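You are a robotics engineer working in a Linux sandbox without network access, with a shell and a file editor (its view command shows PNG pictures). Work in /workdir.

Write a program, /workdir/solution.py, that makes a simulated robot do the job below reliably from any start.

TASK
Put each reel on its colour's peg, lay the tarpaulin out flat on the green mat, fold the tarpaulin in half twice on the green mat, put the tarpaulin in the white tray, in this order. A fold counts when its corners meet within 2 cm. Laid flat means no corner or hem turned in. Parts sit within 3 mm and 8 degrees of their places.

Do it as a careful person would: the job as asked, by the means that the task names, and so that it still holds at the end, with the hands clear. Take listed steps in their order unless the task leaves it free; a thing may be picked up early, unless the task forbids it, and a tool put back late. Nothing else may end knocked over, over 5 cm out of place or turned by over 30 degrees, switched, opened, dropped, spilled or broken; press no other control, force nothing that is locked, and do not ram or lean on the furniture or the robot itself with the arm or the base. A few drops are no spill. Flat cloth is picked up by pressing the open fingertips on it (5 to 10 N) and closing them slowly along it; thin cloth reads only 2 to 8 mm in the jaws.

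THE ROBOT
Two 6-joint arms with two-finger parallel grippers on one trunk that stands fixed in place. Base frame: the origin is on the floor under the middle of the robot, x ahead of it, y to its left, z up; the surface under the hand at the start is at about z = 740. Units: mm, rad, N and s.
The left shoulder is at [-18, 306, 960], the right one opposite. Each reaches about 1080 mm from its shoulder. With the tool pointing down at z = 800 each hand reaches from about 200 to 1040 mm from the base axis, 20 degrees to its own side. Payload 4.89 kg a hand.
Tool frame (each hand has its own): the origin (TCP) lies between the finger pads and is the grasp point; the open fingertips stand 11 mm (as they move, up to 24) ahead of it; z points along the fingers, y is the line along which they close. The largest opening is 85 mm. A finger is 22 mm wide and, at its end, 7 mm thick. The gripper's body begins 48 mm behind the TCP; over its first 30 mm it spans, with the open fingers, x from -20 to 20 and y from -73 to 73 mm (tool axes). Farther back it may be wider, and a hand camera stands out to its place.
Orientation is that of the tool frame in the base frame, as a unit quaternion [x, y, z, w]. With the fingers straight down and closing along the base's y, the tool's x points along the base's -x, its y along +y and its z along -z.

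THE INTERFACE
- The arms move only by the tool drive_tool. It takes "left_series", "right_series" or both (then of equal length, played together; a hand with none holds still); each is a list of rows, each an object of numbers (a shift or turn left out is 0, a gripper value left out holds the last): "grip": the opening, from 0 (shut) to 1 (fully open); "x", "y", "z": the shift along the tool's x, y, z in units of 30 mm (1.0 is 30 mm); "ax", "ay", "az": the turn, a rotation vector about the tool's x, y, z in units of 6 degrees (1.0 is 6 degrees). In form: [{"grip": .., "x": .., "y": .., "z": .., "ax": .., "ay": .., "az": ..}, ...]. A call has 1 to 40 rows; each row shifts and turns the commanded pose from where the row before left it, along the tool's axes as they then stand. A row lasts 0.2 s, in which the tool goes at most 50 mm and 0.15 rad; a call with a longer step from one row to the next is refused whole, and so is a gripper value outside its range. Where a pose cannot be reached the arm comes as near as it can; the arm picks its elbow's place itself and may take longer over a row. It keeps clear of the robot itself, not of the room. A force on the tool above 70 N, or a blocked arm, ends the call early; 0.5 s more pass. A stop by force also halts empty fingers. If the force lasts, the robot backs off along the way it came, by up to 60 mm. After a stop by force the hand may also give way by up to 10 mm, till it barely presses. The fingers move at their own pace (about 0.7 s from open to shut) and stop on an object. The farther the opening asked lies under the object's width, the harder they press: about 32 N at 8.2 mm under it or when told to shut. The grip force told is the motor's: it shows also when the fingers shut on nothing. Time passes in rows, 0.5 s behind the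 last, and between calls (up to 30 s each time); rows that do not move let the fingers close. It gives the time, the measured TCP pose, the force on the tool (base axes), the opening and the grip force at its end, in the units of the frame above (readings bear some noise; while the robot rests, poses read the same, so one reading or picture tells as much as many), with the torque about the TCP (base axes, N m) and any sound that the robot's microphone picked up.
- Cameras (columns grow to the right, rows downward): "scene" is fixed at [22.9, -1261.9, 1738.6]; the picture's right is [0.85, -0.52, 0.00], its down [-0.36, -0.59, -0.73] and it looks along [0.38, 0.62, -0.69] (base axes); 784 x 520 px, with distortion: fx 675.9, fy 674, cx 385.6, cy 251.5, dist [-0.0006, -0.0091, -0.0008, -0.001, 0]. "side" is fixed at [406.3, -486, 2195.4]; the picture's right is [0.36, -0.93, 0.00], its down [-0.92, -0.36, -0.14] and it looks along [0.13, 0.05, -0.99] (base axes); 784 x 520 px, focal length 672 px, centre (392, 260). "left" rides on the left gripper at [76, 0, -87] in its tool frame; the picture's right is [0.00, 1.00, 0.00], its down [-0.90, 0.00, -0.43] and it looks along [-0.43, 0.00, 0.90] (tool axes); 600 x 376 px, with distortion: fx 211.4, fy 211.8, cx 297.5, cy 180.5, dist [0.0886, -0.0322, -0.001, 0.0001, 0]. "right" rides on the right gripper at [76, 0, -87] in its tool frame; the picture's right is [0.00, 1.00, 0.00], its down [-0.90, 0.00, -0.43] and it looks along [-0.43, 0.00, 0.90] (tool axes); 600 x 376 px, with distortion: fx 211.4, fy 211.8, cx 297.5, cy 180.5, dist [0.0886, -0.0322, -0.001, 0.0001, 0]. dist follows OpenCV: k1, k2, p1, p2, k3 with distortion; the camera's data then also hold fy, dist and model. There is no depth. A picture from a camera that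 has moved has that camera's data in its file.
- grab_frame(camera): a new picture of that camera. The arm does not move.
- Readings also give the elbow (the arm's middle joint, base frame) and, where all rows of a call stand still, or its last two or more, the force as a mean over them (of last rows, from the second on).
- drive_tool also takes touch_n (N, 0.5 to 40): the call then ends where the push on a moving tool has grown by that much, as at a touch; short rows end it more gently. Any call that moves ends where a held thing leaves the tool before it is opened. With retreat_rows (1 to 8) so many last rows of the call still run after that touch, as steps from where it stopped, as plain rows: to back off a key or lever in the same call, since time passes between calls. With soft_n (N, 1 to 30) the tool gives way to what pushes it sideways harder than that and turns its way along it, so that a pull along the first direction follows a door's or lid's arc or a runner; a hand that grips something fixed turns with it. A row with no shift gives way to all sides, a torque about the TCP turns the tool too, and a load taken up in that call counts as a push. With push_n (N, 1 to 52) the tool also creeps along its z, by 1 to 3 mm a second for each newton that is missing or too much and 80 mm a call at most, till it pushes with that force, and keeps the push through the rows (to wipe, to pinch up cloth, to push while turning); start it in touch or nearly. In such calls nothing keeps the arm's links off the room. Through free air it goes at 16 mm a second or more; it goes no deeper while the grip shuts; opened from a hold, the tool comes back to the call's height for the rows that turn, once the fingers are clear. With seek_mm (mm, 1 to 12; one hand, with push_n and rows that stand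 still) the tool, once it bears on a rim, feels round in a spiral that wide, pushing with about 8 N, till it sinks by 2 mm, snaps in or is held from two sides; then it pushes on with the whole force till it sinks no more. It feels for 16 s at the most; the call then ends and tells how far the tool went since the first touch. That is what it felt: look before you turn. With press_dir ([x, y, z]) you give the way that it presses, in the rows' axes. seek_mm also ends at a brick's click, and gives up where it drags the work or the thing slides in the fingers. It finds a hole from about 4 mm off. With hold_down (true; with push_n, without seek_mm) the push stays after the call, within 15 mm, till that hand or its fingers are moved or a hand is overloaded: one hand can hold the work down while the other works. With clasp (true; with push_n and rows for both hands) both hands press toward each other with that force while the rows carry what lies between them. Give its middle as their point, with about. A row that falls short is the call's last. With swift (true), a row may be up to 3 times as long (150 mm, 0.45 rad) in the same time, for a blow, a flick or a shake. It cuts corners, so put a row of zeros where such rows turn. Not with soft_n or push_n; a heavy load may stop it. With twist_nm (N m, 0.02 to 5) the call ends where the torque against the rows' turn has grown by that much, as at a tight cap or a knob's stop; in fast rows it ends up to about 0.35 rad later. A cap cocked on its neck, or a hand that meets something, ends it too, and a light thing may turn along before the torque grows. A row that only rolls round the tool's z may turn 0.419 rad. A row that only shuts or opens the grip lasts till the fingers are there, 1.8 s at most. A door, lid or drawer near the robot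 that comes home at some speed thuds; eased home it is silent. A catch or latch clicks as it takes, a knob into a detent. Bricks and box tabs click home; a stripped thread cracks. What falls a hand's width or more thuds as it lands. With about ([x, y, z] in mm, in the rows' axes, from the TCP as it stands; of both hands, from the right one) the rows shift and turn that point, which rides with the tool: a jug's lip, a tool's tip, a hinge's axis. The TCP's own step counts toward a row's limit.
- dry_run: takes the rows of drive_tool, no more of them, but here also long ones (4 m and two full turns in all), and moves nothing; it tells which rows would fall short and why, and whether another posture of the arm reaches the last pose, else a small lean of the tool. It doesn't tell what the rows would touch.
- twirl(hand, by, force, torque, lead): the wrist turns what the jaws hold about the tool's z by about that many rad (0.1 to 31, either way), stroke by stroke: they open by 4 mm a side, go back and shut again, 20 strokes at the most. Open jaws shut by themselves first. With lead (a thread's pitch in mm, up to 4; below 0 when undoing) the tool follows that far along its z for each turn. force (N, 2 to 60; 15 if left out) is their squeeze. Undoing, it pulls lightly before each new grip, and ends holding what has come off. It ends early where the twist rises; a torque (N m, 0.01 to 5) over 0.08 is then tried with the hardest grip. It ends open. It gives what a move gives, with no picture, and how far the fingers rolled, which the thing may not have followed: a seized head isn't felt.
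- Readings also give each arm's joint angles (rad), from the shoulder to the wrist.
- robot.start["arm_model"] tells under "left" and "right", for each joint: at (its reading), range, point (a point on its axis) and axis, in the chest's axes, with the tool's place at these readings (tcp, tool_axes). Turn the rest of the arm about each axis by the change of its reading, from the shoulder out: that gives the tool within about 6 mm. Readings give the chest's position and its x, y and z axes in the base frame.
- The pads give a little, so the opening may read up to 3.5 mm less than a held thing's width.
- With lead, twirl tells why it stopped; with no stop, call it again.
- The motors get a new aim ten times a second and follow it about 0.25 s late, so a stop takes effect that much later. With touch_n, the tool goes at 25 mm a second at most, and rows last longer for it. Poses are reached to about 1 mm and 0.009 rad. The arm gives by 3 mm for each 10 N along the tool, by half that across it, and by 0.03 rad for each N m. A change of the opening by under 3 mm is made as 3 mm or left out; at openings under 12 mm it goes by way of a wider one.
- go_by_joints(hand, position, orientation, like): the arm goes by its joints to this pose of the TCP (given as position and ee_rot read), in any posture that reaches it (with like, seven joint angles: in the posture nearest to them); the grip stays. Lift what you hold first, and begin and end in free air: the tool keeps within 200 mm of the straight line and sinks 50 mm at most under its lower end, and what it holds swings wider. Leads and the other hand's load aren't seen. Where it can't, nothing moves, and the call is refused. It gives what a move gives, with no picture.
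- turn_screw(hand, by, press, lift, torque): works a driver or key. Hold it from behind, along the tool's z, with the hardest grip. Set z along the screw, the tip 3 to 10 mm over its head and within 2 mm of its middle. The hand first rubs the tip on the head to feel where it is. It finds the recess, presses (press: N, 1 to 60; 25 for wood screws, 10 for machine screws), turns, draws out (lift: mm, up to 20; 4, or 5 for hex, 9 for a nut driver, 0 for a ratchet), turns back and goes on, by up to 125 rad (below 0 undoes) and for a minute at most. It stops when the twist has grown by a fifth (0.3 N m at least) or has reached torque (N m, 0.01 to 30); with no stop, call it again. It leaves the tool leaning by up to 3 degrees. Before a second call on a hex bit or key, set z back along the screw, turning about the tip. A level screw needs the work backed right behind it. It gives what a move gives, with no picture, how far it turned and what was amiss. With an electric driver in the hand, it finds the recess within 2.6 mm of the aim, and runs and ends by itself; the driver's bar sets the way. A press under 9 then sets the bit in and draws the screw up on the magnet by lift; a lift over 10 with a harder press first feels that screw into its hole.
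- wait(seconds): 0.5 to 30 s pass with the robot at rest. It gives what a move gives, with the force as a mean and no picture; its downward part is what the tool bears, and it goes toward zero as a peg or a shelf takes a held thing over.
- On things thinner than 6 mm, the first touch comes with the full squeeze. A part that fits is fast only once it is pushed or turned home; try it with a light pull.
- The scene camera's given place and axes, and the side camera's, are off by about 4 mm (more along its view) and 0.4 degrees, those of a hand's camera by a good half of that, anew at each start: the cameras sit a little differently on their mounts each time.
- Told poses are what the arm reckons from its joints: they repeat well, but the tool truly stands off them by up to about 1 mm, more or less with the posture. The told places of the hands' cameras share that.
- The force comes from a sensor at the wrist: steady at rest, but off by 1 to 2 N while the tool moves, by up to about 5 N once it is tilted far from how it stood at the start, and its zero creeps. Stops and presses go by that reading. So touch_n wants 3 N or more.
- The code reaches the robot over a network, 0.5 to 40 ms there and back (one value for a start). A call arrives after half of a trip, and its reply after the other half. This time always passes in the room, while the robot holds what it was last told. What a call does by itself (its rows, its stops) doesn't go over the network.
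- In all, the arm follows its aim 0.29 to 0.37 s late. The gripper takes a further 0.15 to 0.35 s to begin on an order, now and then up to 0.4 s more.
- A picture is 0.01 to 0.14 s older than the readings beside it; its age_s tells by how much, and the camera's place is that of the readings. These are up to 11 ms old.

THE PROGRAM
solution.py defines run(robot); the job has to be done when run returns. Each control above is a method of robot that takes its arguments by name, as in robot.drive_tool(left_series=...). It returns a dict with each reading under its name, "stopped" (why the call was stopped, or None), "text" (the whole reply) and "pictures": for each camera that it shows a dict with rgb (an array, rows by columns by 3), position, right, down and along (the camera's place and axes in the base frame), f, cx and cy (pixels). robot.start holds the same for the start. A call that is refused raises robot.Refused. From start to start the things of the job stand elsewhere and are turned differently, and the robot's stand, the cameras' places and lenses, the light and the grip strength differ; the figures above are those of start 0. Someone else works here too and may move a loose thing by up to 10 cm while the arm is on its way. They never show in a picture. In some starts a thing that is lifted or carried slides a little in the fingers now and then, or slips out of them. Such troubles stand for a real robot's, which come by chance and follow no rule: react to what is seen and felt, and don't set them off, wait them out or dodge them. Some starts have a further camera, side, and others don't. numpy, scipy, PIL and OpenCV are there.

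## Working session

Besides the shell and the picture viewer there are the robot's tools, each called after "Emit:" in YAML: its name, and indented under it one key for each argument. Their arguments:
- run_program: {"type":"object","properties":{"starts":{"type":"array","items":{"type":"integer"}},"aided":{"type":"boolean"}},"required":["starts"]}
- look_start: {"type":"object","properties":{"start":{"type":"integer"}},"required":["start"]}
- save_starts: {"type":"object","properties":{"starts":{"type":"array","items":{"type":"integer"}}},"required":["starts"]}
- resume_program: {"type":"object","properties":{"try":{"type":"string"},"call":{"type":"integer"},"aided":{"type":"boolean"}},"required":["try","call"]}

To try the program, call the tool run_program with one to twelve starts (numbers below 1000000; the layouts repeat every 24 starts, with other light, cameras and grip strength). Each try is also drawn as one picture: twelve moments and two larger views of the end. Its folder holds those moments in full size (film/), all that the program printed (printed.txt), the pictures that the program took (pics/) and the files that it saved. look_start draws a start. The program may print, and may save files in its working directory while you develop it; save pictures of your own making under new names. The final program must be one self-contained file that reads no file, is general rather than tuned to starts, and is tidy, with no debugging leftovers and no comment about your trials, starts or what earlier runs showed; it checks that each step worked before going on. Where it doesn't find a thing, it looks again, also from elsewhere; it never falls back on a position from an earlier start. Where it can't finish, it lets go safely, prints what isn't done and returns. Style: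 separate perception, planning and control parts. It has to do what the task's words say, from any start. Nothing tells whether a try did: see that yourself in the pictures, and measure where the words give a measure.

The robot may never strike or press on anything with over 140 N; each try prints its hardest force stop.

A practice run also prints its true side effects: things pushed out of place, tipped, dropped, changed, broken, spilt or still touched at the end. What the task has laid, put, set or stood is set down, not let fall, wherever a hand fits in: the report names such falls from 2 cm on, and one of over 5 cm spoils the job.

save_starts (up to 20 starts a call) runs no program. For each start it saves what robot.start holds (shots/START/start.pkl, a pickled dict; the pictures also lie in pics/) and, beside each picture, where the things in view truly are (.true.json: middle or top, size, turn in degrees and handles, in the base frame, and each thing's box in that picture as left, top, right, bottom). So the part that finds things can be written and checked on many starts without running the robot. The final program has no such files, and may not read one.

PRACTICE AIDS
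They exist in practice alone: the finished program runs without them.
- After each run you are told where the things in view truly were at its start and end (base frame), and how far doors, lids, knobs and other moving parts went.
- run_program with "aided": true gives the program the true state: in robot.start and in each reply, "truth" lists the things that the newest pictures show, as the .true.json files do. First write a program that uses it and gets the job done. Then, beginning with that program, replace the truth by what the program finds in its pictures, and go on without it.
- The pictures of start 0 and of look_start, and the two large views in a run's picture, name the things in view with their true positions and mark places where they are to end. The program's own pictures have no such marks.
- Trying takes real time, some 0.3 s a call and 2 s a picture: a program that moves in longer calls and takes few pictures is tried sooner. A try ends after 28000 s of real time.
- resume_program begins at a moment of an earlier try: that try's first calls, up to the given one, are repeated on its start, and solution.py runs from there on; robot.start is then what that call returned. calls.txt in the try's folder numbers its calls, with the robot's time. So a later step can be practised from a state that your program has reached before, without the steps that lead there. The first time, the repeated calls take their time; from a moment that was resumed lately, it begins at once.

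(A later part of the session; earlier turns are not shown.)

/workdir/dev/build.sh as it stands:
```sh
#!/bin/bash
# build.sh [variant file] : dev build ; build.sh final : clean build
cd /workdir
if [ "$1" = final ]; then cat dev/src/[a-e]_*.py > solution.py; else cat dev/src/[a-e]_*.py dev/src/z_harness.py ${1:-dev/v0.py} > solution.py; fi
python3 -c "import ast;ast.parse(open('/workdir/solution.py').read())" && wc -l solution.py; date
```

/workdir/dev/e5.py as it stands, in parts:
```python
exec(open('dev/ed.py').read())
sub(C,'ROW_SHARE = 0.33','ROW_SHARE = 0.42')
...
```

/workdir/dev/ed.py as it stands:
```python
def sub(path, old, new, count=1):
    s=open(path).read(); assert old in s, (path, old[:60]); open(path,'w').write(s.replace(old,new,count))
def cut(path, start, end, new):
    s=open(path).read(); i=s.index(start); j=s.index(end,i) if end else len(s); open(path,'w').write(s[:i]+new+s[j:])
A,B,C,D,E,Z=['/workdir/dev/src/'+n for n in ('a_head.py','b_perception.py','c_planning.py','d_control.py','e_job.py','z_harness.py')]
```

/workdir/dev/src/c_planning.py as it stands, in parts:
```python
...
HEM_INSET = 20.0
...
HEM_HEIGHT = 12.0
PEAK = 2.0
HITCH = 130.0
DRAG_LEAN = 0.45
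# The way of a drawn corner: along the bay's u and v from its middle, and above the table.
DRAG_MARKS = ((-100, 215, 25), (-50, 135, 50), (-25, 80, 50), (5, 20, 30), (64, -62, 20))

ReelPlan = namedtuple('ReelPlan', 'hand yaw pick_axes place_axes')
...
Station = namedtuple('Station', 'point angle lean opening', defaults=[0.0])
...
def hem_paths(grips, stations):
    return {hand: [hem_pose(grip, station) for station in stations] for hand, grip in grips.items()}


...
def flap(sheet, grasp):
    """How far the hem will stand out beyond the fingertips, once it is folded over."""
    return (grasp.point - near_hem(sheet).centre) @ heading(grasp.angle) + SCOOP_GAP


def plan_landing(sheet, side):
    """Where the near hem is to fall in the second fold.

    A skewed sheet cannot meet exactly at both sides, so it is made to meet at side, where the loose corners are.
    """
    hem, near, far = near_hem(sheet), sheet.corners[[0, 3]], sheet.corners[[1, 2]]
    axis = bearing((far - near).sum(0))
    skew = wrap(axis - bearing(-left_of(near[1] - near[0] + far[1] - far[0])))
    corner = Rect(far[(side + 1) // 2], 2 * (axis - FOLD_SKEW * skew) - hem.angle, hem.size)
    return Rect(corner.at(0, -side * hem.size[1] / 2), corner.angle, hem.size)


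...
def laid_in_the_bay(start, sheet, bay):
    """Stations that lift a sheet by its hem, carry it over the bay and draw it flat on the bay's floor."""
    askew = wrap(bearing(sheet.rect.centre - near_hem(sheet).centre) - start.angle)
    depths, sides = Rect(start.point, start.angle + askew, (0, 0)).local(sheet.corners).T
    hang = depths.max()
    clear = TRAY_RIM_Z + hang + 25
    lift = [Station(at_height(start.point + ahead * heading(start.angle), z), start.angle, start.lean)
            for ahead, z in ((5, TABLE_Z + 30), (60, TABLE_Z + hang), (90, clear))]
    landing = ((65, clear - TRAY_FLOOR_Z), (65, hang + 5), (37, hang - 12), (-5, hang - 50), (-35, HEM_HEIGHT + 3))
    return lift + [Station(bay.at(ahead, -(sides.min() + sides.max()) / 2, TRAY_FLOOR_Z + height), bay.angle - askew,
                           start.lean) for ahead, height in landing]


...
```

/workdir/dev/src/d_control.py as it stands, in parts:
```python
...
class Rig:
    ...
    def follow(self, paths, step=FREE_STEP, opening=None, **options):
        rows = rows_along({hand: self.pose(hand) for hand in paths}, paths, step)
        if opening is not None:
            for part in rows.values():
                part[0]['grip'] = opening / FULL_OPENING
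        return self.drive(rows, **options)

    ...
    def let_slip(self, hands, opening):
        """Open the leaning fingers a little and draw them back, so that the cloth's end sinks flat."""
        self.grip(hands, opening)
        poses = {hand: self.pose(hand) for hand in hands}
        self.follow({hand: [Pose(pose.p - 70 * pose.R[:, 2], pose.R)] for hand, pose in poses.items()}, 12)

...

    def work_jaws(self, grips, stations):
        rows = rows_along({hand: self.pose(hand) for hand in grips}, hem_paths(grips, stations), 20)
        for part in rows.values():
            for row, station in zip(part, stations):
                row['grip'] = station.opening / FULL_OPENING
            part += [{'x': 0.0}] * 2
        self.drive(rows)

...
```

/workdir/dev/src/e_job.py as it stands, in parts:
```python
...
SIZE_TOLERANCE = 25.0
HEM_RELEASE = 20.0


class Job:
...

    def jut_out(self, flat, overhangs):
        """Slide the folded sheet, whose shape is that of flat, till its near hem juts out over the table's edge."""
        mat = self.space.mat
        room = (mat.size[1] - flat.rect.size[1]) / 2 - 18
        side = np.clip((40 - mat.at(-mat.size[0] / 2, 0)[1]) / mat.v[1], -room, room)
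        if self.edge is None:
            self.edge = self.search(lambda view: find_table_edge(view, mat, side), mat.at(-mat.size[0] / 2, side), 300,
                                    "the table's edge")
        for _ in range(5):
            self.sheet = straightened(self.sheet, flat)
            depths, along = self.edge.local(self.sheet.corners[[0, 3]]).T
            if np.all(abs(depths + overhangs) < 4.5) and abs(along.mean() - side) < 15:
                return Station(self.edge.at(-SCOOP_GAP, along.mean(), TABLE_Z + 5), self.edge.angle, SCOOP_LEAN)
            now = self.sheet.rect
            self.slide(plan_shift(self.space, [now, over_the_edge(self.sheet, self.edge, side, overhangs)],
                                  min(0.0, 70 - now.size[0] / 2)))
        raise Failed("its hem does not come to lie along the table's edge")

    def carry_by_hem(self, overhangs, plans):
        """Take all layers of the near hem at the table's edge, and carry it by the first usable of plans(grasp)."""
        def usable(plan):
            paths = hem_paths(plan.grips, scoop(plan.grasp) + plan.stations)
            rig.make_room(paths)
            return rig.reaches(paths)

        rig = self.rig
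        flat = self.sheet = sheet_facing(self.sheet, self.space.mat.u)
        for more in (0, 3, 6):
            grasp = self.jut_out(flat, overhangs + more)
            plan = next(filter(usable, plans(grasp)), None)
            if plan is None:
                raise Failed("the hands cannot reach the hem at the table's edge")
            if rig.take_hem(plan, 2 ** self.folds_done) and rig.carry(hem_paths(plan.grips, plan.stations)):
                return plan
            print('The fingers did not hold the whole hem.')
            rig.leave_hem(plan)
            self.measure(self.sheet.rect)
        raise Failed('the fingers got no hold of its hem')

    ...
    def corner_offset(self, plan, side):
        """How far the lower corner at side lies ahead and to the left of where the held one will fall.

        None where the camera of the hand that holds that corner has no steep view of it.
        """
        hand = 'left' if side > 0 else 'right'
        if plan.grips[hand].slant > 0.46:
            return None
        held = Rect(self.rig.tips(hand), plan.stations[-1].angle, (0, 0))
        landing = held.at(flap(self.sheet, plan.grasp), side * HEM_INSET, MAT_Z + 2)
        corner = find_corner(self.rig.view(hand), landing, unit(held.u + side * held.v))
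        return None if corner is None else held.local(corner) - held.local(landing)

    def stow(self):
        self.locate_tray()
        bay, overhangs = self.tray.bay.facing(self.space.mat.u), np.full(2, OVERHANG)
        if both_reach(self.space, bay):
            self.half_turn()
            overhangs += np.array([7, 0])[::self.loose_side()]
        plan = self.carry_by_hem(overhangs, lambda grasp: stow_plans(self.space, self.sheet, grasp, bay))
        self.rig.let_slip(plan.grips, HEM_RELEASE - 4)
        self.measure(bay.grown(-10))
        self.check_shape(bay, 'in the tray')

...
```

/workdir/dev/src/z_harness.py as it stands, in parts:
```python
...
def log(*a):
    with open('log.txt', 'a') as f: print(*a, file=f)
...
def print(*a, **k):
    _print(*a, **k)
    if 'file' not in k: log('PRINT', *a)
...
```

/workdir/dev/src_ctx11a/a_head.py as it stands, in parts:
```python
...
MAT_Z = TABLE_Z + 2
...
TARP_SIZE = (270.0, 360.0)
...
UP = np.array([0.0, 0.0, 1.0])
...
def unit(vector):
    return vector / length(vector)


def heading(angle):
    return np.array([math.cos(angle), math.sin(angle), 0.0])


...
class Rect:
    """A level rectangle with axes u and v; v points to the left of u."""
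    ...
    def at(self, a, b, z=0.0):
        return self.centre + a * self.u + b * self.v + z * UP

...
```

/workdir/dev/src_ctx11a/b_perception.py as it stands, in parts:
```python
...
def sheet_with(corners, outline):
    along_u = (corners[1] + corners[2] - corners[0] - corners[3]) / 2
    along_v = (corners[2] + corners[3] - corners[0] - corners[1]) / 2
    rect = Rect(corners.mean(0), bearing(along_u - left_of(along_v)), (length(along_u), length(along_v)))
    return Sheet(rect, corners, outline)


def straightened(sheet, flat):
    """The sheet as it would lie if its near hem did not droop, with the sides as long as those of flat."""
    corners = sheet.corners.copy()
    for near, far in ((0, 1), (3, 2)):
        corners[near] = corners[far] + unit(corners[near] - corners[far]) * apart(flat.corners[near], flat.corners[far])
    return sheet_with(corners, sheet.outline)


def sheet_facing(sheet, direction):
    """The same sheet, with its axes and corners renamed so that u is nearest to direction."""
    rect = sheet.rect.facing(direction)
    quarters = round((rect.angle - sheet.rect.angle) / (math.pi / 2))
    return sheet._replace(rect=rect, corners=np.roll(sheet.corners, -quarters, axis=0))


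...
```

```bash
cd /workdir && python3 - <<'EOF'
exec(open('dev/ed.py').read())
cut(B,"def straightened(sheet, flat):","def sheet_facing",'''def straightened(sheet, lengths):
    """The sheet as it would lie if its near hem did not droop, with the right and the left side of these lengths."""
    corners = sheet.corners.copy()
    for near, far, side in zip((0, 3), (1, 2), lengths):
        corners[near] = corners[far] + unit(corners[near] - corners[far]) * side
    return sheet_with(corners, sheet.outline)


''')
sub(E,'''    def jut_out(self, flat, overhangs):
        """Slide the folded sheet, whose shape is that of flat, till its near hem juts out over the table's edge."""
        mat = self.space.mat
        room = (mat.size[1] - flat.rect.size[1]) / 2 - 18
''','''    def jut_out(self, flat, overhangs):
        """Slide the folded sheet, whose shape is that of flat, till its near hem juts out over the table's edge.

        A humped sheet looks shorter than it is, and one that juts out too far slides off the table.
        """
        mat = self.space.mat
        lengths = np.linalg.norm(flat.corners[[0, 3]] - flat.corners[[1, 2]], axis=1)
        lengths = lengths.clip(TARP_SIZE[0] / self.folds_done - 4)
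        room = (mat.size[1] - flat.rect.size[1]) / 2 - 18
''')
sub(E,"straightened(self.sheet, flat)","straightened(self.sheet, lengths)")
sub(E,"for more in (0, 3, 6):","for more in (0, 2.5, 5):")
sub(C,"PEAK = 2.0\n","""PEAK = 2.0
# How far inside the far corner, ahead and aside, the second fold ends: the lowest corner lies hidden beneath it.
FALL_SHORT = (4.0, 2.5)
HEM_RELEASE = 20.0
BAY_RELEASE = 34.0
""")
sub(E,"HEM_RELEASE = 20.0\n","")
sub(C,"    return Rect(corner.at(0, -side * hem.size[1] / 2), corner.angle, hem.size)","    return Rect(corner.at(-FALL_SHORT[0], -side * (hem.size[1] / 2 + FALL_SHORT[1])), corner.angle, hem.size)")
sub(E,"        landing = held.at(flap(self.sheet, plan.grasp), side * HEM_INSET, MAT_Z + 2)","        landing = held.at(flap(self.sheet, plan.grasp) + FALL_SHORT[0], side * (HEM_INSET + FALL_SHORT[1]), MAT_Z + 2)")
sub(E,'"""How far the lower corner at side lies ahead and to the left of where the held one will fall.','"""How far the held corner at side has to move ahead and to the left, to fall on the one beneath it.')
sub(C,"(-35, HEM_HEIGHT + 3))","(-35, 10))")
sub(D,"    def work_jaws(self",'''    def lay_hem(self, plan):
        """Open the jaws over the lower fingers and draw these out nearly level, so that no layer falls short."""
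        end = plan.stations[-1]
        self.work_jaws(plan.grips, [end._replace(opening=BAY_RELEASE * share) for share in (0.4, 0.7, 1)])
        away = [Station(end.point - back * heading(end.angle) + height * UP, end.angle, end.lean, BAY_RELEASE)
                for back, height in ((32, 2), (60, 45))]
        self.follow(hem_paths(plan.grips, away), 12)

    def work_jaws(self''')
sub(E,"        self.rig.let_slip(plan.grips, HEM_RELEASE - 4)\n","""        if len(plan.grips) == 2:
            self.rig.lay_hem(plan)
        else:
            self.rig.let_slip(plan.grips, HEM_RELEASE)
""")
EOF
cat > dev/gaps.py <<'EOF'
import sys,re,glob,numpy as np
def nums(s): return [float(x) for x in re.findall(r'-?\d+\.?\d*(?:e-?\d+)?', s)]
for r in sorted(sum((glob.glob(f'runs/{a}_*') for a in sys.argv[1:]),[])):
    L=open(r+'/log.txt').read().split('\n')
    T=[l for l in L if l.startswith('TARP f2')]
    f1=[l for l in L if l.startswith('TARP f1')]
    s=''
    if T:
        c0=np.array(nums(T[0][8:])[:12]).reshape(4,3); order=np.argsort(-c0[:,2],kind='stable')
        def rel(l,sg):
            c=np.array(nums(l[8:])[:12]).reshape(4,3); x=(c-c.mean(0))[order]*sg; return f'{x[:,0].round().astype(int).tolist()} {x[:,1].round().astype(int).tolist()}'
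        s=rel(T[0],-1)+' -> '+rel(T[-1],1)+' top '+str(nums(T[-1][8:])[12])
    print(r[9:],'f1',f1[0].split('MAX')[1] if f1 else '','f2',''.join(l.split('MAX')[1] for l in T),s,'holds',[l.split()[1][0] for l in L if l.startswith('HOLD')],'offs',sum(l.startswith('OFFS') for l in L),'dry',sum('dry' in l for l in L),[l[6:50] for l in L if l.startswith(('PRINT','CRASH')) and 'reel' not in l])
EOF
python3 dev/gaps.py 046; dev/build.sh
```

```text
start254 f1  9.6 f2  9.4 9.2 10.6 16.3 [0, 0, -4, 4] [3, -2, 1, -3] -> [5, 4, 0, -8] [4, -2, 1, -3] top 765.0 holds ['T', 'T'] offs 2 dry 4 ['Done.']
start960 f1  f2   holds [] offs 0 dry 0 ['Stopped: it does not lie flat on the mat.', 'Not done: the first fold; the second fold; t']
start964 f1  9.7 f2  9.9 9.3 9.3 21.4 [-1, 0, -3, 4] [4, -4, 3, -3] -> [6, 4, 2, -13] [5, -4, 2, -4] top 773.0 holds ['T', 'T'] offs 2 dry 4 ['Done.']
start970 f1  9.9 f2  10.7 10.7 9.4 13.2 [-2, -2, -2, 6] [4, -4, 2, -1] -> [-2, -4, -2, 8] [4, -4, 2, -3] top 765.0 holds ['T', 'T'] offs 1 dry 4 ['Done.']
start972 f1  11.0 f2  12.1 13.2 13.6 13.2 [-3, -1, -1, 6] [-4, -1, 4, 0] -> [-4, 0, -2, 6] [-4, -1, 4, 0] top 766.0 holds ['T', 'T'] offs 1 dry 4 ['Done.']
start975 f1  9.5 f2  8.2 8.2 8.3 8.2 10.2 [0, 0, -2, 4] [3, -3, 2, -1] -> [0, -2, -2, 4] [5, -3, 2, -3] top 766.0 holds ['T', 'T'] offs 2 dry 4 ['Done.']
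start977 f1  10.5 f2  11.9 11.9 12.0 14.7 [-3, 0, -3, 6] [4, -2, 1, -2] -> [-3, -2, -3, 9] [5, -2, 0, -3] top 769.0 holds ['T', 'T'] offs 1 dry 4 ['Done.']
start978 f1  11.4 f2  11.2 11.2 11.4 15.9 [-2, 0, -2, 4] [5, -3, 2, -3] -> [-3, -2, -3, 9] [6, -3, 1, -4] top 767.0 holds ['T', 'T'] offs 2 dry 4 ['Done.']
start979 f1  9.4 f2  11.2 10.5 11.0 11.7 [-1, -1, -2, 5] [5, -3, 2, -3] -> [2, 2, 1, -5] [5, -3, 2, -3] top 764.0 holds ['T', 'T'] offs 2 dry 4 ['Done.']
start984 f1  13.1 f2  14.6 15.3 14.9 [-6, -2, 4, 4] [-1, 5, 5, -8] -> [-1, 4, 5, -9] [1, 1, -4, 1] top 762.0 holds ['F', 'T', 'T'] offs 3 dry 5 ['The fingers did not hold the whole hem.', 'Done.']
1968 solution.py
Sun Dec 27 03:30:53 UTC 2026
```

Emit:
run_program:
  starts: [964,254,970,972,975,978,979,961,960,976,977,984]
  aided: true

```text
start 964: the program ran to its end; ended at 312 s after 168 calls; force stops 0; side effects: none; picture: runs/054_start964/film.png
truly, at the start (base frame, mm): red strap reel middle [800.0, 205.0, 755.0], turned 14.0 degrees; yellow strap reel middle [726.0, 212.0, 755.0], turned -153.0 degrees; green strap reel middle [841.0, 105.0, 755.0], turned 78.0 degrees; black strap reel middle [631.0, 281.0, 755.0], turned 128.0 degrees; tarpaulin middle [714.0, 602.0, 741.0], its own corners [[901.0, 741.0, 738.0], [541.0, 741.0, 739.0], [532.0, 471.0, 744.0], [893.0, 472.0, 743.0]], 100% lying open; green mat top [710.0, 290.0, 742.0], turned -90.0 degrees; white tray top [753.0, -45.0, 745.0], turned -90.0 degrees; white tray middle [715.0, -45.0, 758.0], turned -90.0 degrees; spare servo middle [632.0, -205.0, 750.0], turned -82.0 degrees; bearing packet middle [740.0, -205.0, 749.0], turned -96.0 degrees; spares box left front ear middle [625.0, -287.0,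 741.0], turned to -0.0 degrees (shut 90.0, open 0.0); spares box left side middle [714.0, -287.0, 741.0], turned to -0.0 degrees (shut 90.0, open 0.0)
truly, at the end (base frame, mm): red strap reel middle [591.0, 28.0, 758.0], turned 14.0 degrees; yellow strap reel middle [591.0, -21.0, 758.0], turned 176.0 degrees; green strap reel middle [591.0, -70.0, 758.0], turned 76.0 degrees; black strap reel middle [591.0, -118.0, 758.0], turned 128.0 degrees; tarpaulin middle [751.0, -41.0, 753.0], its own corners [[696.0, 46.0, 748.0], [695.0, 38.0, 748.0], [691.0, 43.0, 746.0], [704.0, 40.0, 746.0]], 24% lying open; green mat top [710.0, 290.0, 742.0], turned -90.0 degrees; white tray top [753.0, -45.0, 745.0], turned -90.0 degrees; spare servo middle [632.0, -205.0, 750.0], turned -82.0 degrees; spares box left front ear middle [625.0, -287.0, 741.0], turned to -0.0 degrees (shut 90.0, open 0.0); spares box inner wall middle [566.0, -400.0, 741.0], turned to -0.0 degrees (shut 90.0, open 0.0); spares box wall top middle [595.0, -400.0, 741.0], turned to -0.0 degrees (shut 90.0, open 0.0); spares box front wall middle [625.0, -400.0, 741.0], turned to -0.0 degrees (shut 90.0, open 0.0); spares box left side middle [714.0, -287.0, 741.0], turned to -0.0 degrees (shut 90.0, open 0.0); bearing packet middle [740.0, -205.0, 749.0], turned -96.0 degrees; spares box middle [714.0, -400.0, 741.0], turned -90.0 degrees
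truly, parts that move: spares box left front ear turns from 90 (shut) to 0 (open) degrees: -0 at the start, -0 to -0 on the way, -0 at the end; spares box left side turns from 90 (shut) to 0 (open) degrees: -0 at the start, -0 to -0 on the way, -0 at the end; spares box inner wall turns from 90 (shut) to 0 (open) degrees: -0 at the start, -0 to -0 on the way, -0 at the end; spares box wall top turns from 90 (shut) to 0 (open) degrees: -0 at the start, -0 to -0 on the way, -0 at the end; spares box front wall turns from 90 (shut) to 0 (open) degrees: -0 at the start, -0 to -0 on the way, -0 at the end; spares box left back ear turns from 90 (shut) to 0 (open) degrees: 0 at the start, 0 to 0 on the way, 0 at the end; spares box left lid wing turns from 90 (shut) to 0 (open) degrees: 0 at the start, 0 to 0 on the way, 0 at the end; spares box back wall turns from 90 (shut) to 0 (open) degrees: -0 at the start, -0 to -0 on the way, -0 at the end
Done.

start 254: the program ran to its end; ended at 427 s after 225 calls; force stops 0; side effects: none; picture: runs/054_start254/film.png
truly, at the start (base frame, mm): red strap reel middle [715.0, -22.0, 755.0], turned -157.0 degrees; yellow strap reel middle [448.0, 1.0, 755.0], turned 14.0 degrees; green strap reel middle [564.0, 137.0, 755.0], turned -129.0 degrees; black strap reel middle [570.0, 60.0, 755.0], turned -123.0 degrees; tarpaulin middle [517.0, 470.0, 741.0], its own corners [[692.0, 598.0, 719.0], [354.0, 599.0, 764.0], [335.0, 341.0, 741.0], [695.0, 341.0, 744.0]], 100% lying open; green mat top [560.0, 140.0, 742.0], turned -90.0 degrees; white tray top [603.0, -195.0, 745.0], turned -90.0 degrees; white tray middle [565.0, -195.0, 758.0], turned -90.0 degrees; bearing packet middle [590.0, -355.0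, 749.0], turned -96.0 degrees; spare servo middle [482.0, -355.0, 750.0], turned -82.0 degrees; spares box left side middle [564.0, -437.0, 741.0], turned to -0.0 degrees (shut 90.0, open 0.0); spares box left front ear middle [475.0, -437.0, 741.0], turned to -0.0 degrees (shut 90.0, open 0.0); spares box left back ear middle [652.0, -437.0, 741.0], turned to 0.0 degrees (shut 90.0, open 0.0)
truly, at the end (base frame, mm): red strap reel middle [440.0, -122.0, 758.0], turned -166.0 degrees; yellow strap reel middle [440.0, -171.0, 758.0], turned 15.0 degrees; green strap reel middle [440.0, -219.0, 758.0], turned -129.0 degrees; black strap reel middle [441.0, -268.0, 758.0], turned 132.0 degrees; tarpaulin middle [605.0, -193.0, 752.0], its own corners [[544.0, -110.0, 749.0], [544.0, -113.0, 748.0], [542.0, -110.0, 746.0], [557.0, -112.0, 746.0]], 26% lying open; green mat top [560.0, 140.0, 742.0], turned -90.0 degrees; white tray top [603.0, -195.0, 745.0], turned -90.0 degrees; spares box left front ear middle [475.0, -437.0, 741.0], turned to -0.0 degrees (shut 90.0, open 0.0); spare servo middle [482.0, -355.0, 750.0], turned -82.0 degrees; spares box front wall middle [475.0, -550.0, 741.0], turned to -0.0 degrees (shut 90.0, open 0.0); spares box wall top middle [445.0, -550.0, 741.0], turned to -0.0 degrees (shut 90.0, open 0.0); spares box left side middle [564.0, -437.0, 741.0], turned to -0.0 degrees (shut 90.0, open 0.0); spares box inner wall middle [416.0, -550.0, 741.0], turned to -0.0 degrees (shut 90.0, open 0.0); spares box middle [564.0, -550.0, 741.0], turned -90.0 degrees; bearing packet middle [590.0, -355.0, 749.0], turned -96.0 degrees; spares box left back ear middle [652.0, -437.0, 741.0], turned to 0.0 degrees (shut 90.0, open 0.0)
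truly, parts that move: spares box left side turns from 90 (shut) to 0 (open) degrees: -0 at the start, -0 to -0 on the way, -0 at the end; spares box left front ear turns from 90 (shut) to 0 (open) degrees: -0 at the start, -0 to -0 on the way, -0 at the end; spares box left back ear turns from 90 (shut) to 0 (open) degrees: 0 at the start, 0 to 0 on the way, 0 at the end; spares box inner wall turns from 90 (shut) to 0 (open) degrees: -0 at the start, -0 to -0 on the way, -0 at the end; spares box wall top turns from 90 (shut) to 0 (open) degrees: -0 at the start, -0 to -0 on the way, -0 at the end; spares box front wall turns from 90 (shut) to 0 (open) degrees: -0 at the start, -0 to -0 on the way, -0 at the end; spares box left lid wing turns from 90 (shut) to 0 (open) degrees: 0 at the start, 0 to 0 on the way, 0 at the end; spares box right front ear turns from 90 (shut) to 0 (open) degrees: -0 at the start, -0 to -0 on the way, -0 at the end
The black reel: stopped in row 15 (left hand): the held thing left the tool; the commanded pose is now the measured one.
The black reel: it slipped out of the fingers.
The black reel: stopped in row 24 (left hand): the held thing left the tool; the commanded pose is now the measured one.
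The red reel: stopped in row 15 (left hand): the held thing left the tool; the commanded pose is now the measured one.
Done.

start 970: the program ran to its end; ended at 326 s after 174 calls; force stops 0; side effects: none; picture: runs/054_start970/film.png
truly, at the start (base frame, mm): red strap reel middle [689.0, 93.0, 755.0], turned 13.0 degrees; yellow strap reel middle [779.0, 223.0, 755.0], turned -94.0 degrees; green strap reel middle [794.0, 128.0, 755.0], turned 144.0 degrees; black strap reel middle [714.0, 148.0, 755.0], turned -67.0 degrees; tarpaulin middle [719.0, 521.0, 741.0], its own corners [[893.0, 642.0, 715.0], [558.0, 648.0, 764.0], [538.0, 392.0, 745.0], [899.0, 396.0, 743.0]], 98% lying open; green mat top [710.0, 190.0, 742.0], turned -90.0 degrees; white tray top [753.0, -145.0, 745.0], turned -90.0 degrees; white tray middle [715.0, -145.0, 758.0], turned -90.0 degrees; spare servo middle [632.0, -305.0, 750.0], turned -82.0 degrees; bearing packet middle [740.0, -305.0, 749.0], turned -96.0 degrees; spares box left front ear middle [625.0, -387.0, 741.0], turned to -0.0 degrees (shut 90.0, open 0.0)
truly, at the end (base frame, mm): red strap reel middle [589.0, -71.0, 758.0], turned 14.0 degrees; yellow strap reel middle [589.0, -121.0, 758.0], turned -106.0 degrees; green strap reel middle [589.0, -170.0, 758.0], turned 143.0 degrees; black strap reel middle [589.0, -219.0, 758.0], turned -76.0 degrees; tarpaulin middle [750.0, -141.0, 751.0], its own corners [[698.0, -54.0, 751.0], [695.0, -61.0, 750.0], [694.0, -52.0, 749.0], [701.0, -56.0, 746.0]], 25% lying open; green mat top [710.0, 190.0, 742.0], turned -90.0 degrees; white tray top [753.0, -145.0, 745.0], turned -90.0 degrees; spare servo middle [632.0, -305.0, 750.0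], turned -82.0 degrees; spares box left front ear middle [625.0, -387.0, 741.0], turned to -0.0 degrees (shut 90.0, open 0.0); spares box inner wall middle [566.0, -500.0, 741.0], turned to -0.0 degrees (shut 90.0, open 0.0); spares box wall top middle [595.0, -500.0, 741.0], turned to -0.0 degrees (shut 90.0, open 0.0); spares box front wall middle [625.0, -500.0, 741.0], turned to -0.0 degrees (shut 90.0, open 0.0); spares box left side middle [714.0, -387.0, 741.0], turned to -0.0 degrees (shut 90.0, open 0.0); bearing packet middle [740.0, -305.0, 749.0], turned -96.0 degrees; spares box middle [714.0, -500.0, 741.0], turned -90.0 degrees; white tray middle [715.0, -145.0, 758.0], turned -90.0 degrees
truly, parts that move: spares box left front ear turns from 90 (shut) to 0 (open) degrees: -0 at the start, -0 to -0 on the way, -0 at the end; spares box left side turns from 90 (shut) to 0 (open) degrees: -0 at the start, -0 to -0 on the way, -0 at the end; spares box inner wall turns from 90 (shut) to 0 (open) degrees: -0 at the start, -0 to -0 on the way, -0 at the end; spares box wall top turns from 90 (shut) to 0 (open) degrees: -0 at the start, -0 to -0 on the way, -0 at the end; spares box front wall turns from 90 (shut) to 0 (open) degrees: -0 at the start, -0 to -0 on the way, -0 at the end; spares box left back ear turns from 90 (shut) to 0 (open) degrees: 0 at the start, 0 to 0 on the way, 0 at the end; spares box left lid wing turns from 90 (shut) to 0 (open) degrees: 0 at the start, 0 to 0 on the way, 0 at the end; spares box right front ear turns from 90 (shut) to 0 (open) degrees: -0 at the start, -0 to -0 on the way, -0 at the end
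The yellow reel: stopped in row 6 (left hand): the held thing left the tool; the commanded pose is now the measured one.
Done.

start 972: the program ran to its end; ended at 400 s after 214 calls; force stops 0; side effects: none; picture: runs/054_start972/film.png
truly, at the start (base frame, mm): red strap reel middle [735.0, 169.0, 755.0], turned 51.0 degrees; yellow strap reel middle [609.0, 237.0, 755.0], turned 33.0 degrees; green strap reel middle [682.0, 66.0, 755.0], turned -76.0 degrees; black strap reel middle [787.0, 250.0, 755.0], turned -178.0 degrees; tarpaulin middle [662.0, 552.0, 741.0], its own corners [[811.0, 699.0, 718.0], [475.0, 661.0, 724.0], [504.0, 394.0, 742.0], [860.0, 456.0, 742.0]], 100% lying open; green mat top [710.0, 240.0, 742.0], turned -90.0 degrees; white tray top [753.0, -95.0, 745.0], turned -90.0 degrees; white tray middle [715.0, -95.0, 758.0], turned -90.0 degrees; spare servo middle [632.0, -255.0, 750.0], turned -82.0 degrees; bearing packet middle [740.0, -255.0, 749.0], turned -96.0 degrees; spares box left front ear middle [625.0, -337.0, 741.0], turned to -0.0 degrees (shut 90.0, open 0.0)
truly, at the end (base frame, mm): red strap reel middle [590.0, -23.0, 758.0], turned 50.0 degrees; yellow strap reel middle [590.0, -72.0, 758.0], turned 33.0 degrees; green strap reel middle [590.0, -121.0, 758.0], turned -76.0 degrees; black strap reel middle [590.0, -171.0, 758.0], turned -178.0 degrees; tarpaulin middle [537.0, 144.0, 748.0], its own corners [[490.0, 234.0, 744.0], [476.0, 218.0, 744.0], [499.0, 228.0, 751.0], [488.0, 226.0, 747.0]], 23% lying open; green mat top [710.0, 240.0, 742.0], turned -90.0 degrees; white tray top [753.0, -96.0, 745.0], turned -90.0 degrees; spare servo middle [632.0, -255.0, 750.0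], turned -82.0 degrees
truly, parts that move: spares box left front ear turns from 90 (shut) to 0 (open) degrees: -0 at the start, -0 to -0 on the way, -0 at the end; spares box inner wall turns from 90 (shut) to 0 (open) degrees: -0 at the start, -0 to -0 on the way, -0 at the end; spares box left side turns from 90 (shut) to 0 (open) degrees: -0 at the start, -0 to -0 on the way, -0 at the end; spares box wall top turns from 90 (shut) to 0 (open) degrees: -0 at the start, -0 to -0 on the way, -0 at the end; spares box front wall turns from 90 (shut) to 0 (open) degrees: -0 at the start, -0 to -0 on the way, -0 at the end; spares box left back ear turns from 90 (shut) to 0 (open) degrees: 0 at the start, 0 to 0 on the way, 0 at the end; spares box left lid wing turns from 90 (shut) to 0 (open) degrees: 0 at the start, 0 to 0 on the way, 0 at the end; spares box right front ear turns from 90 (shut) to 0 (open) degrees: -0 at the start, -0 to -0 on the way, -0 at the end
The fingers did not hold the whole hem.
The fingers did not hold the whole hem.
The fingers did not hold the whole hem.
Stopped: the fingers got no hold of its hem.
Not done: the tarpaulin in the tray.

start 975: the program ran to its end; ended at 319 s after 172 calls; force stops 0; side effects: none; picture: runs/054_start975/film.png
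truly, at the start (base frame, mm): red strap reel middle [836.0, 151.0, 755.0], turned -28.0 degrees; yellow strap reel middle [623.0, 167.0, 755.0], turned -74.0 degrees; green strap reel middle [830.0, 97.0, 755.0], turned 173.0 degrees; black strap reel middle [626.0, 89.0, 755.0], turned 114.0 degrees; tarpaulin middle [727.0, 562.0, 741.0], its own corners [[910.0, 693.0, 727.0], [557.0, 699.0, 739.0], [545.0, 437.0, 745.0], [905.0, 431.0, 741.0]], 100% lying open; green mat top [710.0, 240.0, 742.0], turned -90.0 degrees; white tray top [753.0, -95.0, 745.0], turned -90.0 degrees; white tray middle [715.0, -95.0, 758.0], turned -90.0 degrees; spare servo middle [632.0, -255.0, 750.0], turned -82.0 degrees; bearing packet middle [740.0, -255.0, 749.0], turned -96.0 degrees; spares box left front ear middle [625.0, -337.0, 741.0], turned to -0.0 degrees (shut 90.0, open 0.0); spares box left side middle [714.0, -337.0, 741.0], turned to -0.0 degrees (shut 90.0, open 0.0); spares box left back ear middle [802.0, -337.0, 741.0], turned to 0.0 degrees (shut 90.0, open 0.0); spares box inner wall middle [566.0, -450.0, 741.0], turned to -0.0 degrees (shut 90.0, open 0.0); spares box wall top middle [595.0, -450.0, 741.0], turned to -0.0 degrees (shut 90.0, open 0.0); spares box front wall middle [625.0, -450.0, 741.0], turned to -0.0 degrees (shut 90.0, open 0.0)
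truly, at the end (base frame, mm): red strap reel middle [590.0, -23.0, 758.0], turned -28.0 degrees; yellow strap reel middle [591.0, -71.0, 758.0], turned -74.0 degrees; green strap reel middle [590.0, -119.0, 758.0], turned 173.0 degrees; black strap reel middle [590.0, -169.0, 758.0], turned 113.0 degrees; tarpaulin middle [752.0, -89.0, 752.0], its own corners [[698.0, -5.0, 751.0], [698.0, -12.0, 752.0], [694.0, -6.0, 748.0], [702.0, -8.0, 747.0]], 25% lying open; green mat top [710.0, 240.0, 742.0], turned -90.0 degrees; white tray top [753.0, -95.0, 745.0], turned -90.0 degrees; spare servo middle [632.0, -255.0, 750.0], turned -82.0 degrees; spares box left front ear middle [625.0, -337.0, 741.0], turned to -0.0 degrees (shut 90.0, open 0.0); spares box inner wall middle [566.0, -450.0, 741.0], turned to -0.0 degrees (shut 90.0, open 0.0); spares box wall top middle [595.0, -450.0, 741.0], turned to -0.0 degrees (shut 90.0, open 0.0); spares box front wall middle [625.0, -450.0, 741.0], turned to -0.0 degrees (shut 90.0, open 0.0); spares box left side middle [714.0, -337.0, 741.0], turned to -0.0 degrees (shut 90.0, open 0.0); bearing packet middle [740.0, -255.0, 749.0], turned -96.0 degrees; white tray middle [715.0, -95.0, 758.0], turned -90.0 degrees
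truly, parts that move: spares box left front ear turns from 90 (shut) to 0 (open) degrees: -0 at the start, -0 to -0 on the way, -0 at the end; spares box left side turns from 90 (shut) to 0 (open) degrees: -0 at the start, -0 to -0 on the way, -0 at the end; spares box left back ear turns from 90 (shut) to 0 (open) degrees: 0 at the start, 0 to 0 on the way, 0 at the end; spares box inner wall turns from 90 (shut) to 0 (open) degrees: -0 at the start, -0 to -0 on the way, -0 at the end; spares box wall top turns from 90 (shut) to 0 (open) degrees: -0 at the start, -0 to -0 on the way, -0 at the end; spares box front wall turns from 90 (shut) to 0 (open) degrees: -0 at the start, -0 to -0 on the way, -0 at the end; spares box left lid wing turns from 90 (shut) to 0 (open) degrees: 0 at the start, 0 to 0 on the way, 0 at the end; spares box right front ear turns from 90 (shut) to 0 (open) degrees: -0 at the start, -0 to -0 on the way, -0 at the end
Done.

start 978: the program ran to its end; ended at 106 s after 78 calls; force stops 0; side effects: none; picture: runs/054_start978/film.png
truly, at the start (base frame, mm): red strap reel middle [677.0, 11.0, 755.0], turned -164.0 degrees; yellow strap reel middle [828.0, 92.0, 755.0], turned -38.0 degrees; green strap reel middle [839.0, -38.0, 755.0], turned -46.0 degrees; black strap reel middle [705.0, 187.0, 755.0], turned -73.0 degrees; tarpaulin middle [768.0, 454.0, 741.0], its own corners [[971.0, 567.0, 741.0], [628.0, 599.0, 763.0], [570.0, 350.0, 744.0], [927.0, 301.0, 741.0]], 100% lying open; green mat top [710.0, 140.0, 742.0], turned -90.0 degrees; white tray top [753.0, -195.0, 745.0], turned -90.0 degrees; white tray middle [715.0, -195.0, 758.0], turned -90.0 degrees; spare servo middle [632.0,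 -355.0, 750.0], turned -82.0 degrees
truly, at the end (base frame, mm): red strap reel middle [678.0, 12.0, 755.0], turned -164.0 degrees; yellow strap reel middle [828.0, 92.0, 755.0], turned -38.0 degrees; green strap reel middle [839.0, -38.0, 755.0], turned -46.0 degrees; black strap reel middle [1033.0, -109.0, 755.0], turned 147.0 degrees; tarpaulin middle [768.0, 454.0, 741.0], its own corners [[971.0, 567.0, 741.0], [628.0, 599.0, 763.0], [570.0, 350.0, 744.0], [927.0, 301.0, 741.0]], 100% lying open; green mat top [710.0, 140.0, 742.0], turned -90.0 degrees; white tray top [753.0, -195.0, 745.0], turned -90.0 degrees; spares box left front ear middle [625.0, -437.0, 741.0], turned to -0.0 degrees (shut 90.0, open 0.0); spares box inner wall middle [566.0, -550.0, 741.0], turned to -0.0 degrees (shut 90.0, open 0.0); spare servo middle [632.0, -355.0, 750.0], turned -82.0 degrees; spares box wall top middle [595.0, -550.0, 741.0], turned to -0.0 degrees (shut 90.0, open 0.0); spares box front wall middle [625.0, -550.0, 741.0], turned to -0.0 degrees (shut 90.0, open 0.0); spares box left side middle [714.0, -437.0, 741.0], turned to -0.0 degrees (shut 90.0, open 0.0); bearing packet middle [740.0, -355.0, 749.0], turned -96.0 degrees; spares box middle [714.0, -550.0, 741.0], turned -90.0 degrees; spares box right front ear middle [625.0, -663.0, 741.0], turned to -0.0 degrees (shut 90.0, open 0.0)
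truly, parts that move: spares box left front ear turns from 90 (shut) to 0 (open) degrees: -0 at the start, -0 to -0 on the way, -0 at the end; spares box left side turns from 90 (shut) to 0 (open) degrees: -0 at the start, -0 to -0 on the way, -0 at the end; spares box inner wall turns from 90 (shut) to 0 (open) degrees: -0 at the start, -0 to -0 on the way, -0 at the end; spares box wall top turns from 90 (shut) to 0 (open) degrees: -0 at the start, -0 to -0 on the way, -0 at the end; spares box front wall turns from 90 (shut) to 0 (open) degrees: -0 at the start, -0 to -0 on the way, -0 at the end; spares box left back ear turns from 90 (shut) to 0 (open) degrees: 0 at the start, 0 to 0 on the way, 0 at the end; spares box left lid wing turns from 90 (shut) to 0 (open) degrees: 0 at the start, 0 to 0 on the way, 0 at the end; spares box right front ear turns from 90 (shut) to 0 (open) degrees: -0 at the start, -0 to -0 on the way, -0 at the end
The black reel: stopped in row 18 (left hand): the held thing left the tool; the commanded pose is now the measured one.
The black reel: stopped in row 9 (left hand): the held thing left the tool; the commanded pose is now the measured one.
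The black reel: no hand gets near it.
The black reel: no hand gets near it.
The black reel: no hand gets near it.
The black reel: no hand gets near it.
The black reel: no hand gets near it.
The black reel: no hand gets near it.
Stopped: the black reel could not be put on its peg.
Not done: the black reel on its peg; the green reel on its peg; the yellow reel on its peg; the red reel on its peg; laying the tarpaulin out; the first fold; the second fold; the tarpaulin in the tray.

start 979: the program ran to its end; ended at 381 s after 201 calls; force stops 0; side effects: none; picture: runs/054_start979/film.png
truly, at the start (base frame, mm): red strap reel middle [573.0, 73.0, 755.0], turned 102.0 degrees; yellow strap reel middle [522.0, 12.0, 755.0], turned -11.0 degrees; green strap reel middle [492.0, 238.0, 755.0], turned -25.0 degrees; black strap reel middle [655.0, 44.0, 755.0], turned -24.0 degrees; tarpaulin middle [563.0, 463.0, 741.0], its own corners [[750.0, 596.0, 731.0], [396.0, 599.0, 744.0], [381.0, 337.0, 745.0], [739.0, 331.0, 743.0]], 100% lying open; green mat top [560.0, 140.0, 742.0], turned -90.0 degrees; white tray top [603.0, -195.0, 745.0], turned -90.0 degrees; white tray middle [565.0, -195.0, 758.0], turned -90.0 degrees; bearing packet middle [590.0, -355.0, 749.0], turned -96.0 degrees; spare servo middle [482.0, -355.0, 750.0], turned -82.0 degrees; spares box left back ear middle [652.0, -437.0, 741.0], turned to 0.0 degrees (shut 90.0, open 0.0); spares box left side middle [564.0, -437.0, 741.0], turned to -0.0 degrees (shut 90.0, open 0.0); spares box left lid wing middle [742.0, -447.0, 741.0], turned to 0.0 degrees (shut 90.0, open 0.0); spares box left front ear middle [475.0, -437.0, 741.0], turned to -0.0 degrees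 (shut 90.0, open 0.0)
truly, at the end (base frame, mm): red strap reel middle [440.0, -120.0, 758.0], turned 103.0 degrees; yellow strap reel middle [440.0, -171.0, 758.0], turned -12.0 degrees; green strap reel middle [439.0, -219.0, 758.0], turned -25.0 degrees; black strap reel middle [440.0, -269.0, 758.0], turned -15.0 degrees; tarpaulin middle [603.0, -192.0, 753.0], its own corners [[548.0, -104.0, 767.0], [547.0, -113.0, 766.0], [545.0, -107.0, 765.0], [550.0, -113.0, 762.0]], 25% lying open; green mat top [560.0, 140.0, 742.0], turned -90.0 degrees; white tray top [603.0, -195.0, 745.0], turned -90.0 degrees; spares box left front ear middle [475.0, -437.0, 741.0], turned to -0.0 degrees (shut 90.0, open 0.0); spare servo middle [482.0, -355.0, 750.0], turned -82.0 degrees; spares box front wall middle [475.0, -550.0, 741.0], turned to -0.0 degrees (shut 90.0, open 0.0); spares box wall top middle [445.0, -550.0, 741.0], turned to -0.0 degrees (shut 90.0, open 0.0); spares box inner wall middle [416.0, -550.0, 741.0], turned to -0.0 degrees (shut 90.0, open 0.0); spares box left side middle [564.0, -437.0, 741.0], turned to -0.0 degrees (shut 90.0, open 0.0); spares box middle [564.0, -550.0, 741.0], turned -90.0 degrees; bearing packet middle [590.0, -355.0, 749.0], turned -96.0 degrees; spares box left back ear middle [652.0, -437.0, 741.0], turned to 0.0 degrees (shut 90.0, open 0.0)
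truly, parts that move: spares box left back ear turns from 90 (shut) to 0 (open) degrees: 0 at the start, 0 to 0 on the way, 0 at the end; spares box left side turns from 90 (shut) to 0 (open) degrees: -0 at the start, -0 to -0 on the way, -0 at the end; spares box left lid wing turns from 90 (shut) to 0 (open) degrees: 0 at the start, 0 to 0 on the way, 0 at the end; spares box left front ear turns from 90 (shut) to 0 (open) degrees: -0 at the start, -0 to -0 on the way, -0 at the end; spares box inner wall turns from 90 (shut) to 0 (open) degrees: -0 at the start, -0 to -0 on the way, -0 at the end; spares box wall top turns from 90 (shut) to 0 (open) degrees: -0 at the start, -0 to -0 on the way, -0 at the end; spares box front wall turns from 90 (shut) to 0 (open) degrees: -0 at the start, -0 to -0 on the way, -0 at the end; spares box right front ear turns from 90 (shut) to 0 (open) degrees: -0 at the start, -0 to -0 on the way, -0 at the end
The black reel: stopped in row 4 (left hand): the held thing left the tool; the commanded pose is now the measured one.
Done.

start 961: the program ran to its end; ended at 323 s after 171 calls; force stops 0; side effects: none; picture: runs/054_start961/film.png
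truly, at the start (base frame, mm): red strap reel middle [747.0, 151.0, 755.0], turned 56.0 degrees; yellow strap reel middle [865.0, 43.0, 755.0], turned 118.0 degrees; green strap reel middle [790.0, 273.0, 755.0], turned -120.0 degrees; black strap reel middle [780.0, 67.0, 755.0], turned -90.0 degrees; tarpaulin middle [736.0, 522.0, 741.0], its own corners [[909.0, 647.0, 710.0], [563.0, 647.0, 757.0], [560.0, 387.0, 742.0], [919.0, 401.0, 743.0]], 98% lying open; green mat top [760.0, 190.0, 742.0], turned -90.0 degrees; white tray top [803.0, -145.0, 745.0], turned -90.0 degrees; white tray middle [765.0, -145.0, 758.0], turned -90.0 degrees; spare servo middle [682.0, -305.0, 750.0], turned -82.0 degrees; bearing packet middle [790.0, -305.0, 749.0], turned -96.0 degrees; spares box left front ear middle [675.0, -387.0, 741.0], turned to -0.0 degrees (shut 90.0, open 0.0); spares box left side middle [764.0, -387.0, 741.0], turned to -0.0 degrees (shut 90.0, open 0.0)
truly, at the end (base frame, mm): red strap reel middle [641.0, -72.0, 758.0], turned 56.0 degrees; yellow strap reel middle [641.0, -121.0, 758.0], turned 118.0 degrees; green strap reel middle [641.0, -170.0, 758.0], turned -120.0 degrees; black strap reel middle [641.0, -218.0, 758.0], turned -90.0 degrees; tarpaulin middle [806.0, -143.0, 752.0], its own corners [[752.0, -55.0, 749.0], [750.0, -63.0, 750.0], [747.0, -58.0, 747.0], [759.0, -58.0, 746.0]], 25% lying open; green mat top [760.0, 190.0, 742.0], turned -90.0 degrees; white tray top [803.0, -145.0, 745.0], turned -90.0 degrees; spare servo middle [682.0, -305.0, 750.0], turned -82.0 degrees; spares box left front ear middle [675.0, -387.0, 741.0], turned to -0.0 degrees (shut 90.0, open 0.0); spares box inner wall middle [616.0, -500.0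, 741.0], turned to -0.0 degrees (shut 90.0, open 0.0); spares box wall top middle [645.0, -500.0, 741.0], turned to -0.0 degrees (shut 90.0, open 0.0); spares box front wall middle [675.0, -500.0, 741.0], turned to -0.0 degrees (shut 90.0, open 0.0); spares box left side middle [764.0, -387.0, 741.0], turned to -0.0 degrees (shut 90.0, open 0.0); bearing packet middle [790.0, -305.0, 749.0], turned -96.0 degrees
truly, parts that move: spares box left front ear turns from 90 (shut) to 0 (open) degrees: -0 at the start, -0 to -0 on the way, -0 at the end; spares box left side turns from 90 (shut) to 0 (open) degrees: -0 at the start, -0 to -0 on the way, -0 at the end; spares box inner wall turns from 90 (shut) to 0 (open) degrees: -0 at the start, -0 to -0 on the way, -0 at the end; spares box wall top turns from 90 (shut) to 0 (open) degrees: -0 at the start, -0 to -0 on the way, -0 at the end; spares box front wall turns from 90 (shut) to 0 (open) degrees: -0 at the start, -0 to -0 on the way, -0 at the end; spares box left back ear turns from 90 (shut) to 0 (open) degrees: 0 at the start, 0 to 0 on the way, 0 at the end; spares box left lid wing turns from 90 (shut) to 0 (open) degrees: 0 at the start, 0 to 0 on the way, 0 at the end; spares box right front ear turns from 90 (shut) to 0 (open) degrees: -0 at the start, -0 to -0 on the way, -0 at the end
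Done.

start 960: the program ran to its end; ended at 301 s after 172 calls; force stops 0; side effects: none; picture: runs/054_start960/film.png
truly, at the start (base frame, mm): red strap reel middle [610.0, -623.0, 755.0], turned -151.0 degrees; yellow strap reel middle [541.0, -532.0, 755.0], turned -167.0 degrees; green strap reel middle [606.0, -323.0, 755.0], turned -153.0 degrees; black strap reel middle [485.0, -445.0, 755.0], turned 73.0 degrees; tarpaulin middle [882.0, -227.0, 741.0], its own corners [[1109.0, -261.0, 745.0], [856.0, -9.0, 743.0], [664.0, -189.0, 745.0], [917.0, -445.0, 741.0]], 100% lying open; green mat top [636.0, -438.0, 742.0], turned -135.0 degrees; white tray top [430.0, -706.0, 745.0], turned -135.0 degrees; white tray middle [403.0, -679.0, 758.0], turned -135.0 degrees; spare servo middle [232.0, -733.0, 750.0], turned -127.0 degrees; bearing packet middle [308.0, -810.0, 749.0], turned -141.0 degrees
truly, at the end (base frame, mm): red strap reel middle [367.0, -539.0, 758.0], turned -152.0 degrees; yellow strap reel middle [333.0, -574.0, 758.0], turned -167.0 degrees; green strap reel middle [298.0, -608.0, 758.0], turned -153.0 degrees; black strap reel middle [264.0, -643.0, 758.0], turned 112.0 degrees; tarpaulin middle [431.0, -711.0, 749.0], its own corners [[529.0, -762.0, 746.0], [513.0, -759.0, 746.0], [529.0, -751.0, 753.0], [531.0, -752.0, 746.0]], 28% lying open; green mat top [636.0, -438.0, 742.0], turned -135.0 degrees; white tray top [431.0, -706.0, 745.0], turned -135.0 degrees; white tray middle [404.0, -679.0, 758.0], turned -135.0 degrees; bearing packet middle [308.0, -810.0, 749.0], turned -141.0 degrees; spare servo middle [232.0, -733.0, 750.0], turned -127.0 degrees; spares box left side middle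 [231.0, -849.0, 741.0], turned to -0.0 degrees (shut 90.0, open 0.0); spares box left front ear middle [168.0, -786.0, 741.0], turned to -0.0 degrees (shut 90.0, open 0.0); spares box left back ear middle [293.0, -912.0, 741.0], turned to 0.0 degrees (shut 90.0, open 0.0); spares box left lid wing middle [350.0, -982.0, 741.0], turned to 0.0 degrees (shut 90.0, open 0.0)
truly, parts that move: spares box left front ear turns from 90 (shut) to 0 (open) degrees: -0 at the start, -0 to -0 on the way, -0 at the end; spares box left side turns from 90 (shut) to 0 (open) degrees: -0 at the start, -0 to -0 on the way, -0 at the end; spares box left back ear turns from 90 (shut) to 0 (open) degrees: 0 at the start, 0 to 0 on the way, 0 at the end; spares box inner wall turns from 90 (shut) to 0 (open) degrees: -0 at the start, -0 to -0 on the way, -0 at the end; spares box wall top turns from 90 (shut) to 0 (open) degrees: -0 at the start, -0 to -0 on the way, -0 at the end; spares box front wall turns from 90 (shut) to 0 (open) degrees: -0 at the start, -0 to -0 on the way, -0 at the end; spares box left lid wing turns from 90 (shut) to 0 (open) degrees: 0 at the start, 0 to 0 on the way, 0 at the end; spares box back wall turns from 90 (shut) to 0 (open) degrees: -0 at the start, -0 to -0 on the way, -0 at the end
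The black reel: it is no longer where it was seen.
Done.

start 976: the program ran to its end; ended at 319 s after 170 calls; force stops 0; side effects: none; picture: runs/054_start976/film.png
truly, at the start (base frame, mm): red strap reel middle [829.0, 114.0, 755.0], turned 149.0 degrees; yellow strap reel middle [649.0, -10.0, 755.0], turned -109.0 degrees; green strap reel middle [747.0, -5.0, 755.0], turned 124.0 degrees; black strap reel middle [575.0, 95.0, 755.0], turned -16.0 degrees; tarpaulin middle [711.0, 473.0, 742.0], its own corners [[890.0, 599.0, 762.0], [541.0, 599.0, 761.0], [530.0, 343.0, 745.0], [891.0, 347.0, 743.0]], 99% lying open; green mat top [710.0, 140.0, 742.0], turned -90.0 degrees; white tray top [753.0, -195.0, 745.0], turned -90.0 degrees; white tray middle [715.0, -195.0, 758.0], turned -90.0 degrees; spare servo middle [632.0, -355.0, 750.0], turned -82.0 degrees; bearing packet middle [740.0, -355.0, 749.0], turned -96.0 degrees
truly, at the end (base frame, mm): red strap reel middle [590.0, -123.0, 758.0], turned 149.0 degrees; yellow strap reel middle [590.0, -171.0, 758.0], turned -109.0 degrees; green strap reel middle [590.0, -220.0, 758.0], turned 125.0 degrees; black strap reel middle [589.0, -269.0, 758.0], turned -16.0 degrees; tarpaulin middle [753.0, -193.0, 753.0], its own corners [[698.0, -103.0, 749.0], [695.0, -112.0, 748.0], [694.0, -108.0, 747.0], [706.0, -113.0, 746.0]], 24% lying open; green mat top [710.0, 140.0, 742.0], turned -90.0 degrees; white tray top [753.0, -195.0, 745.0], turned -90.0 degrees; spare servo middle [632.0, -355.0, 750.0], turned -82.0 degrees; spares box left front ear middle [625.0, -437.0, 741.0], turned to -0.0 degrees (shut 90.0, open 0.0); spares box inner wall middle [566.0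, -550.0, 741.0], turned to -0.0 degrees (shut 90.0, open 0.0); spares box wall top middle [595.0, -550.0, 741.0], turned to -0.0 degrees (shut 90.0, open 0.0); spares box front wall middle [625.0, -550.0, 741.0], turned to -0.0 degrees (shut 90.0, open 0.0); spares box left side middle [714.0, -437.0, 741.0], turned to -0.0 degrees (shut 90.0, open 0.0); bearing packet middle [740.0, -355.0, 749.0], turned -96.0 degrees; white tray middle [715.0, -195.0, 758.0], turned -90.0 degrees; spares box middle [714.0, -550.0, 741.0], turned -90.0 degrees
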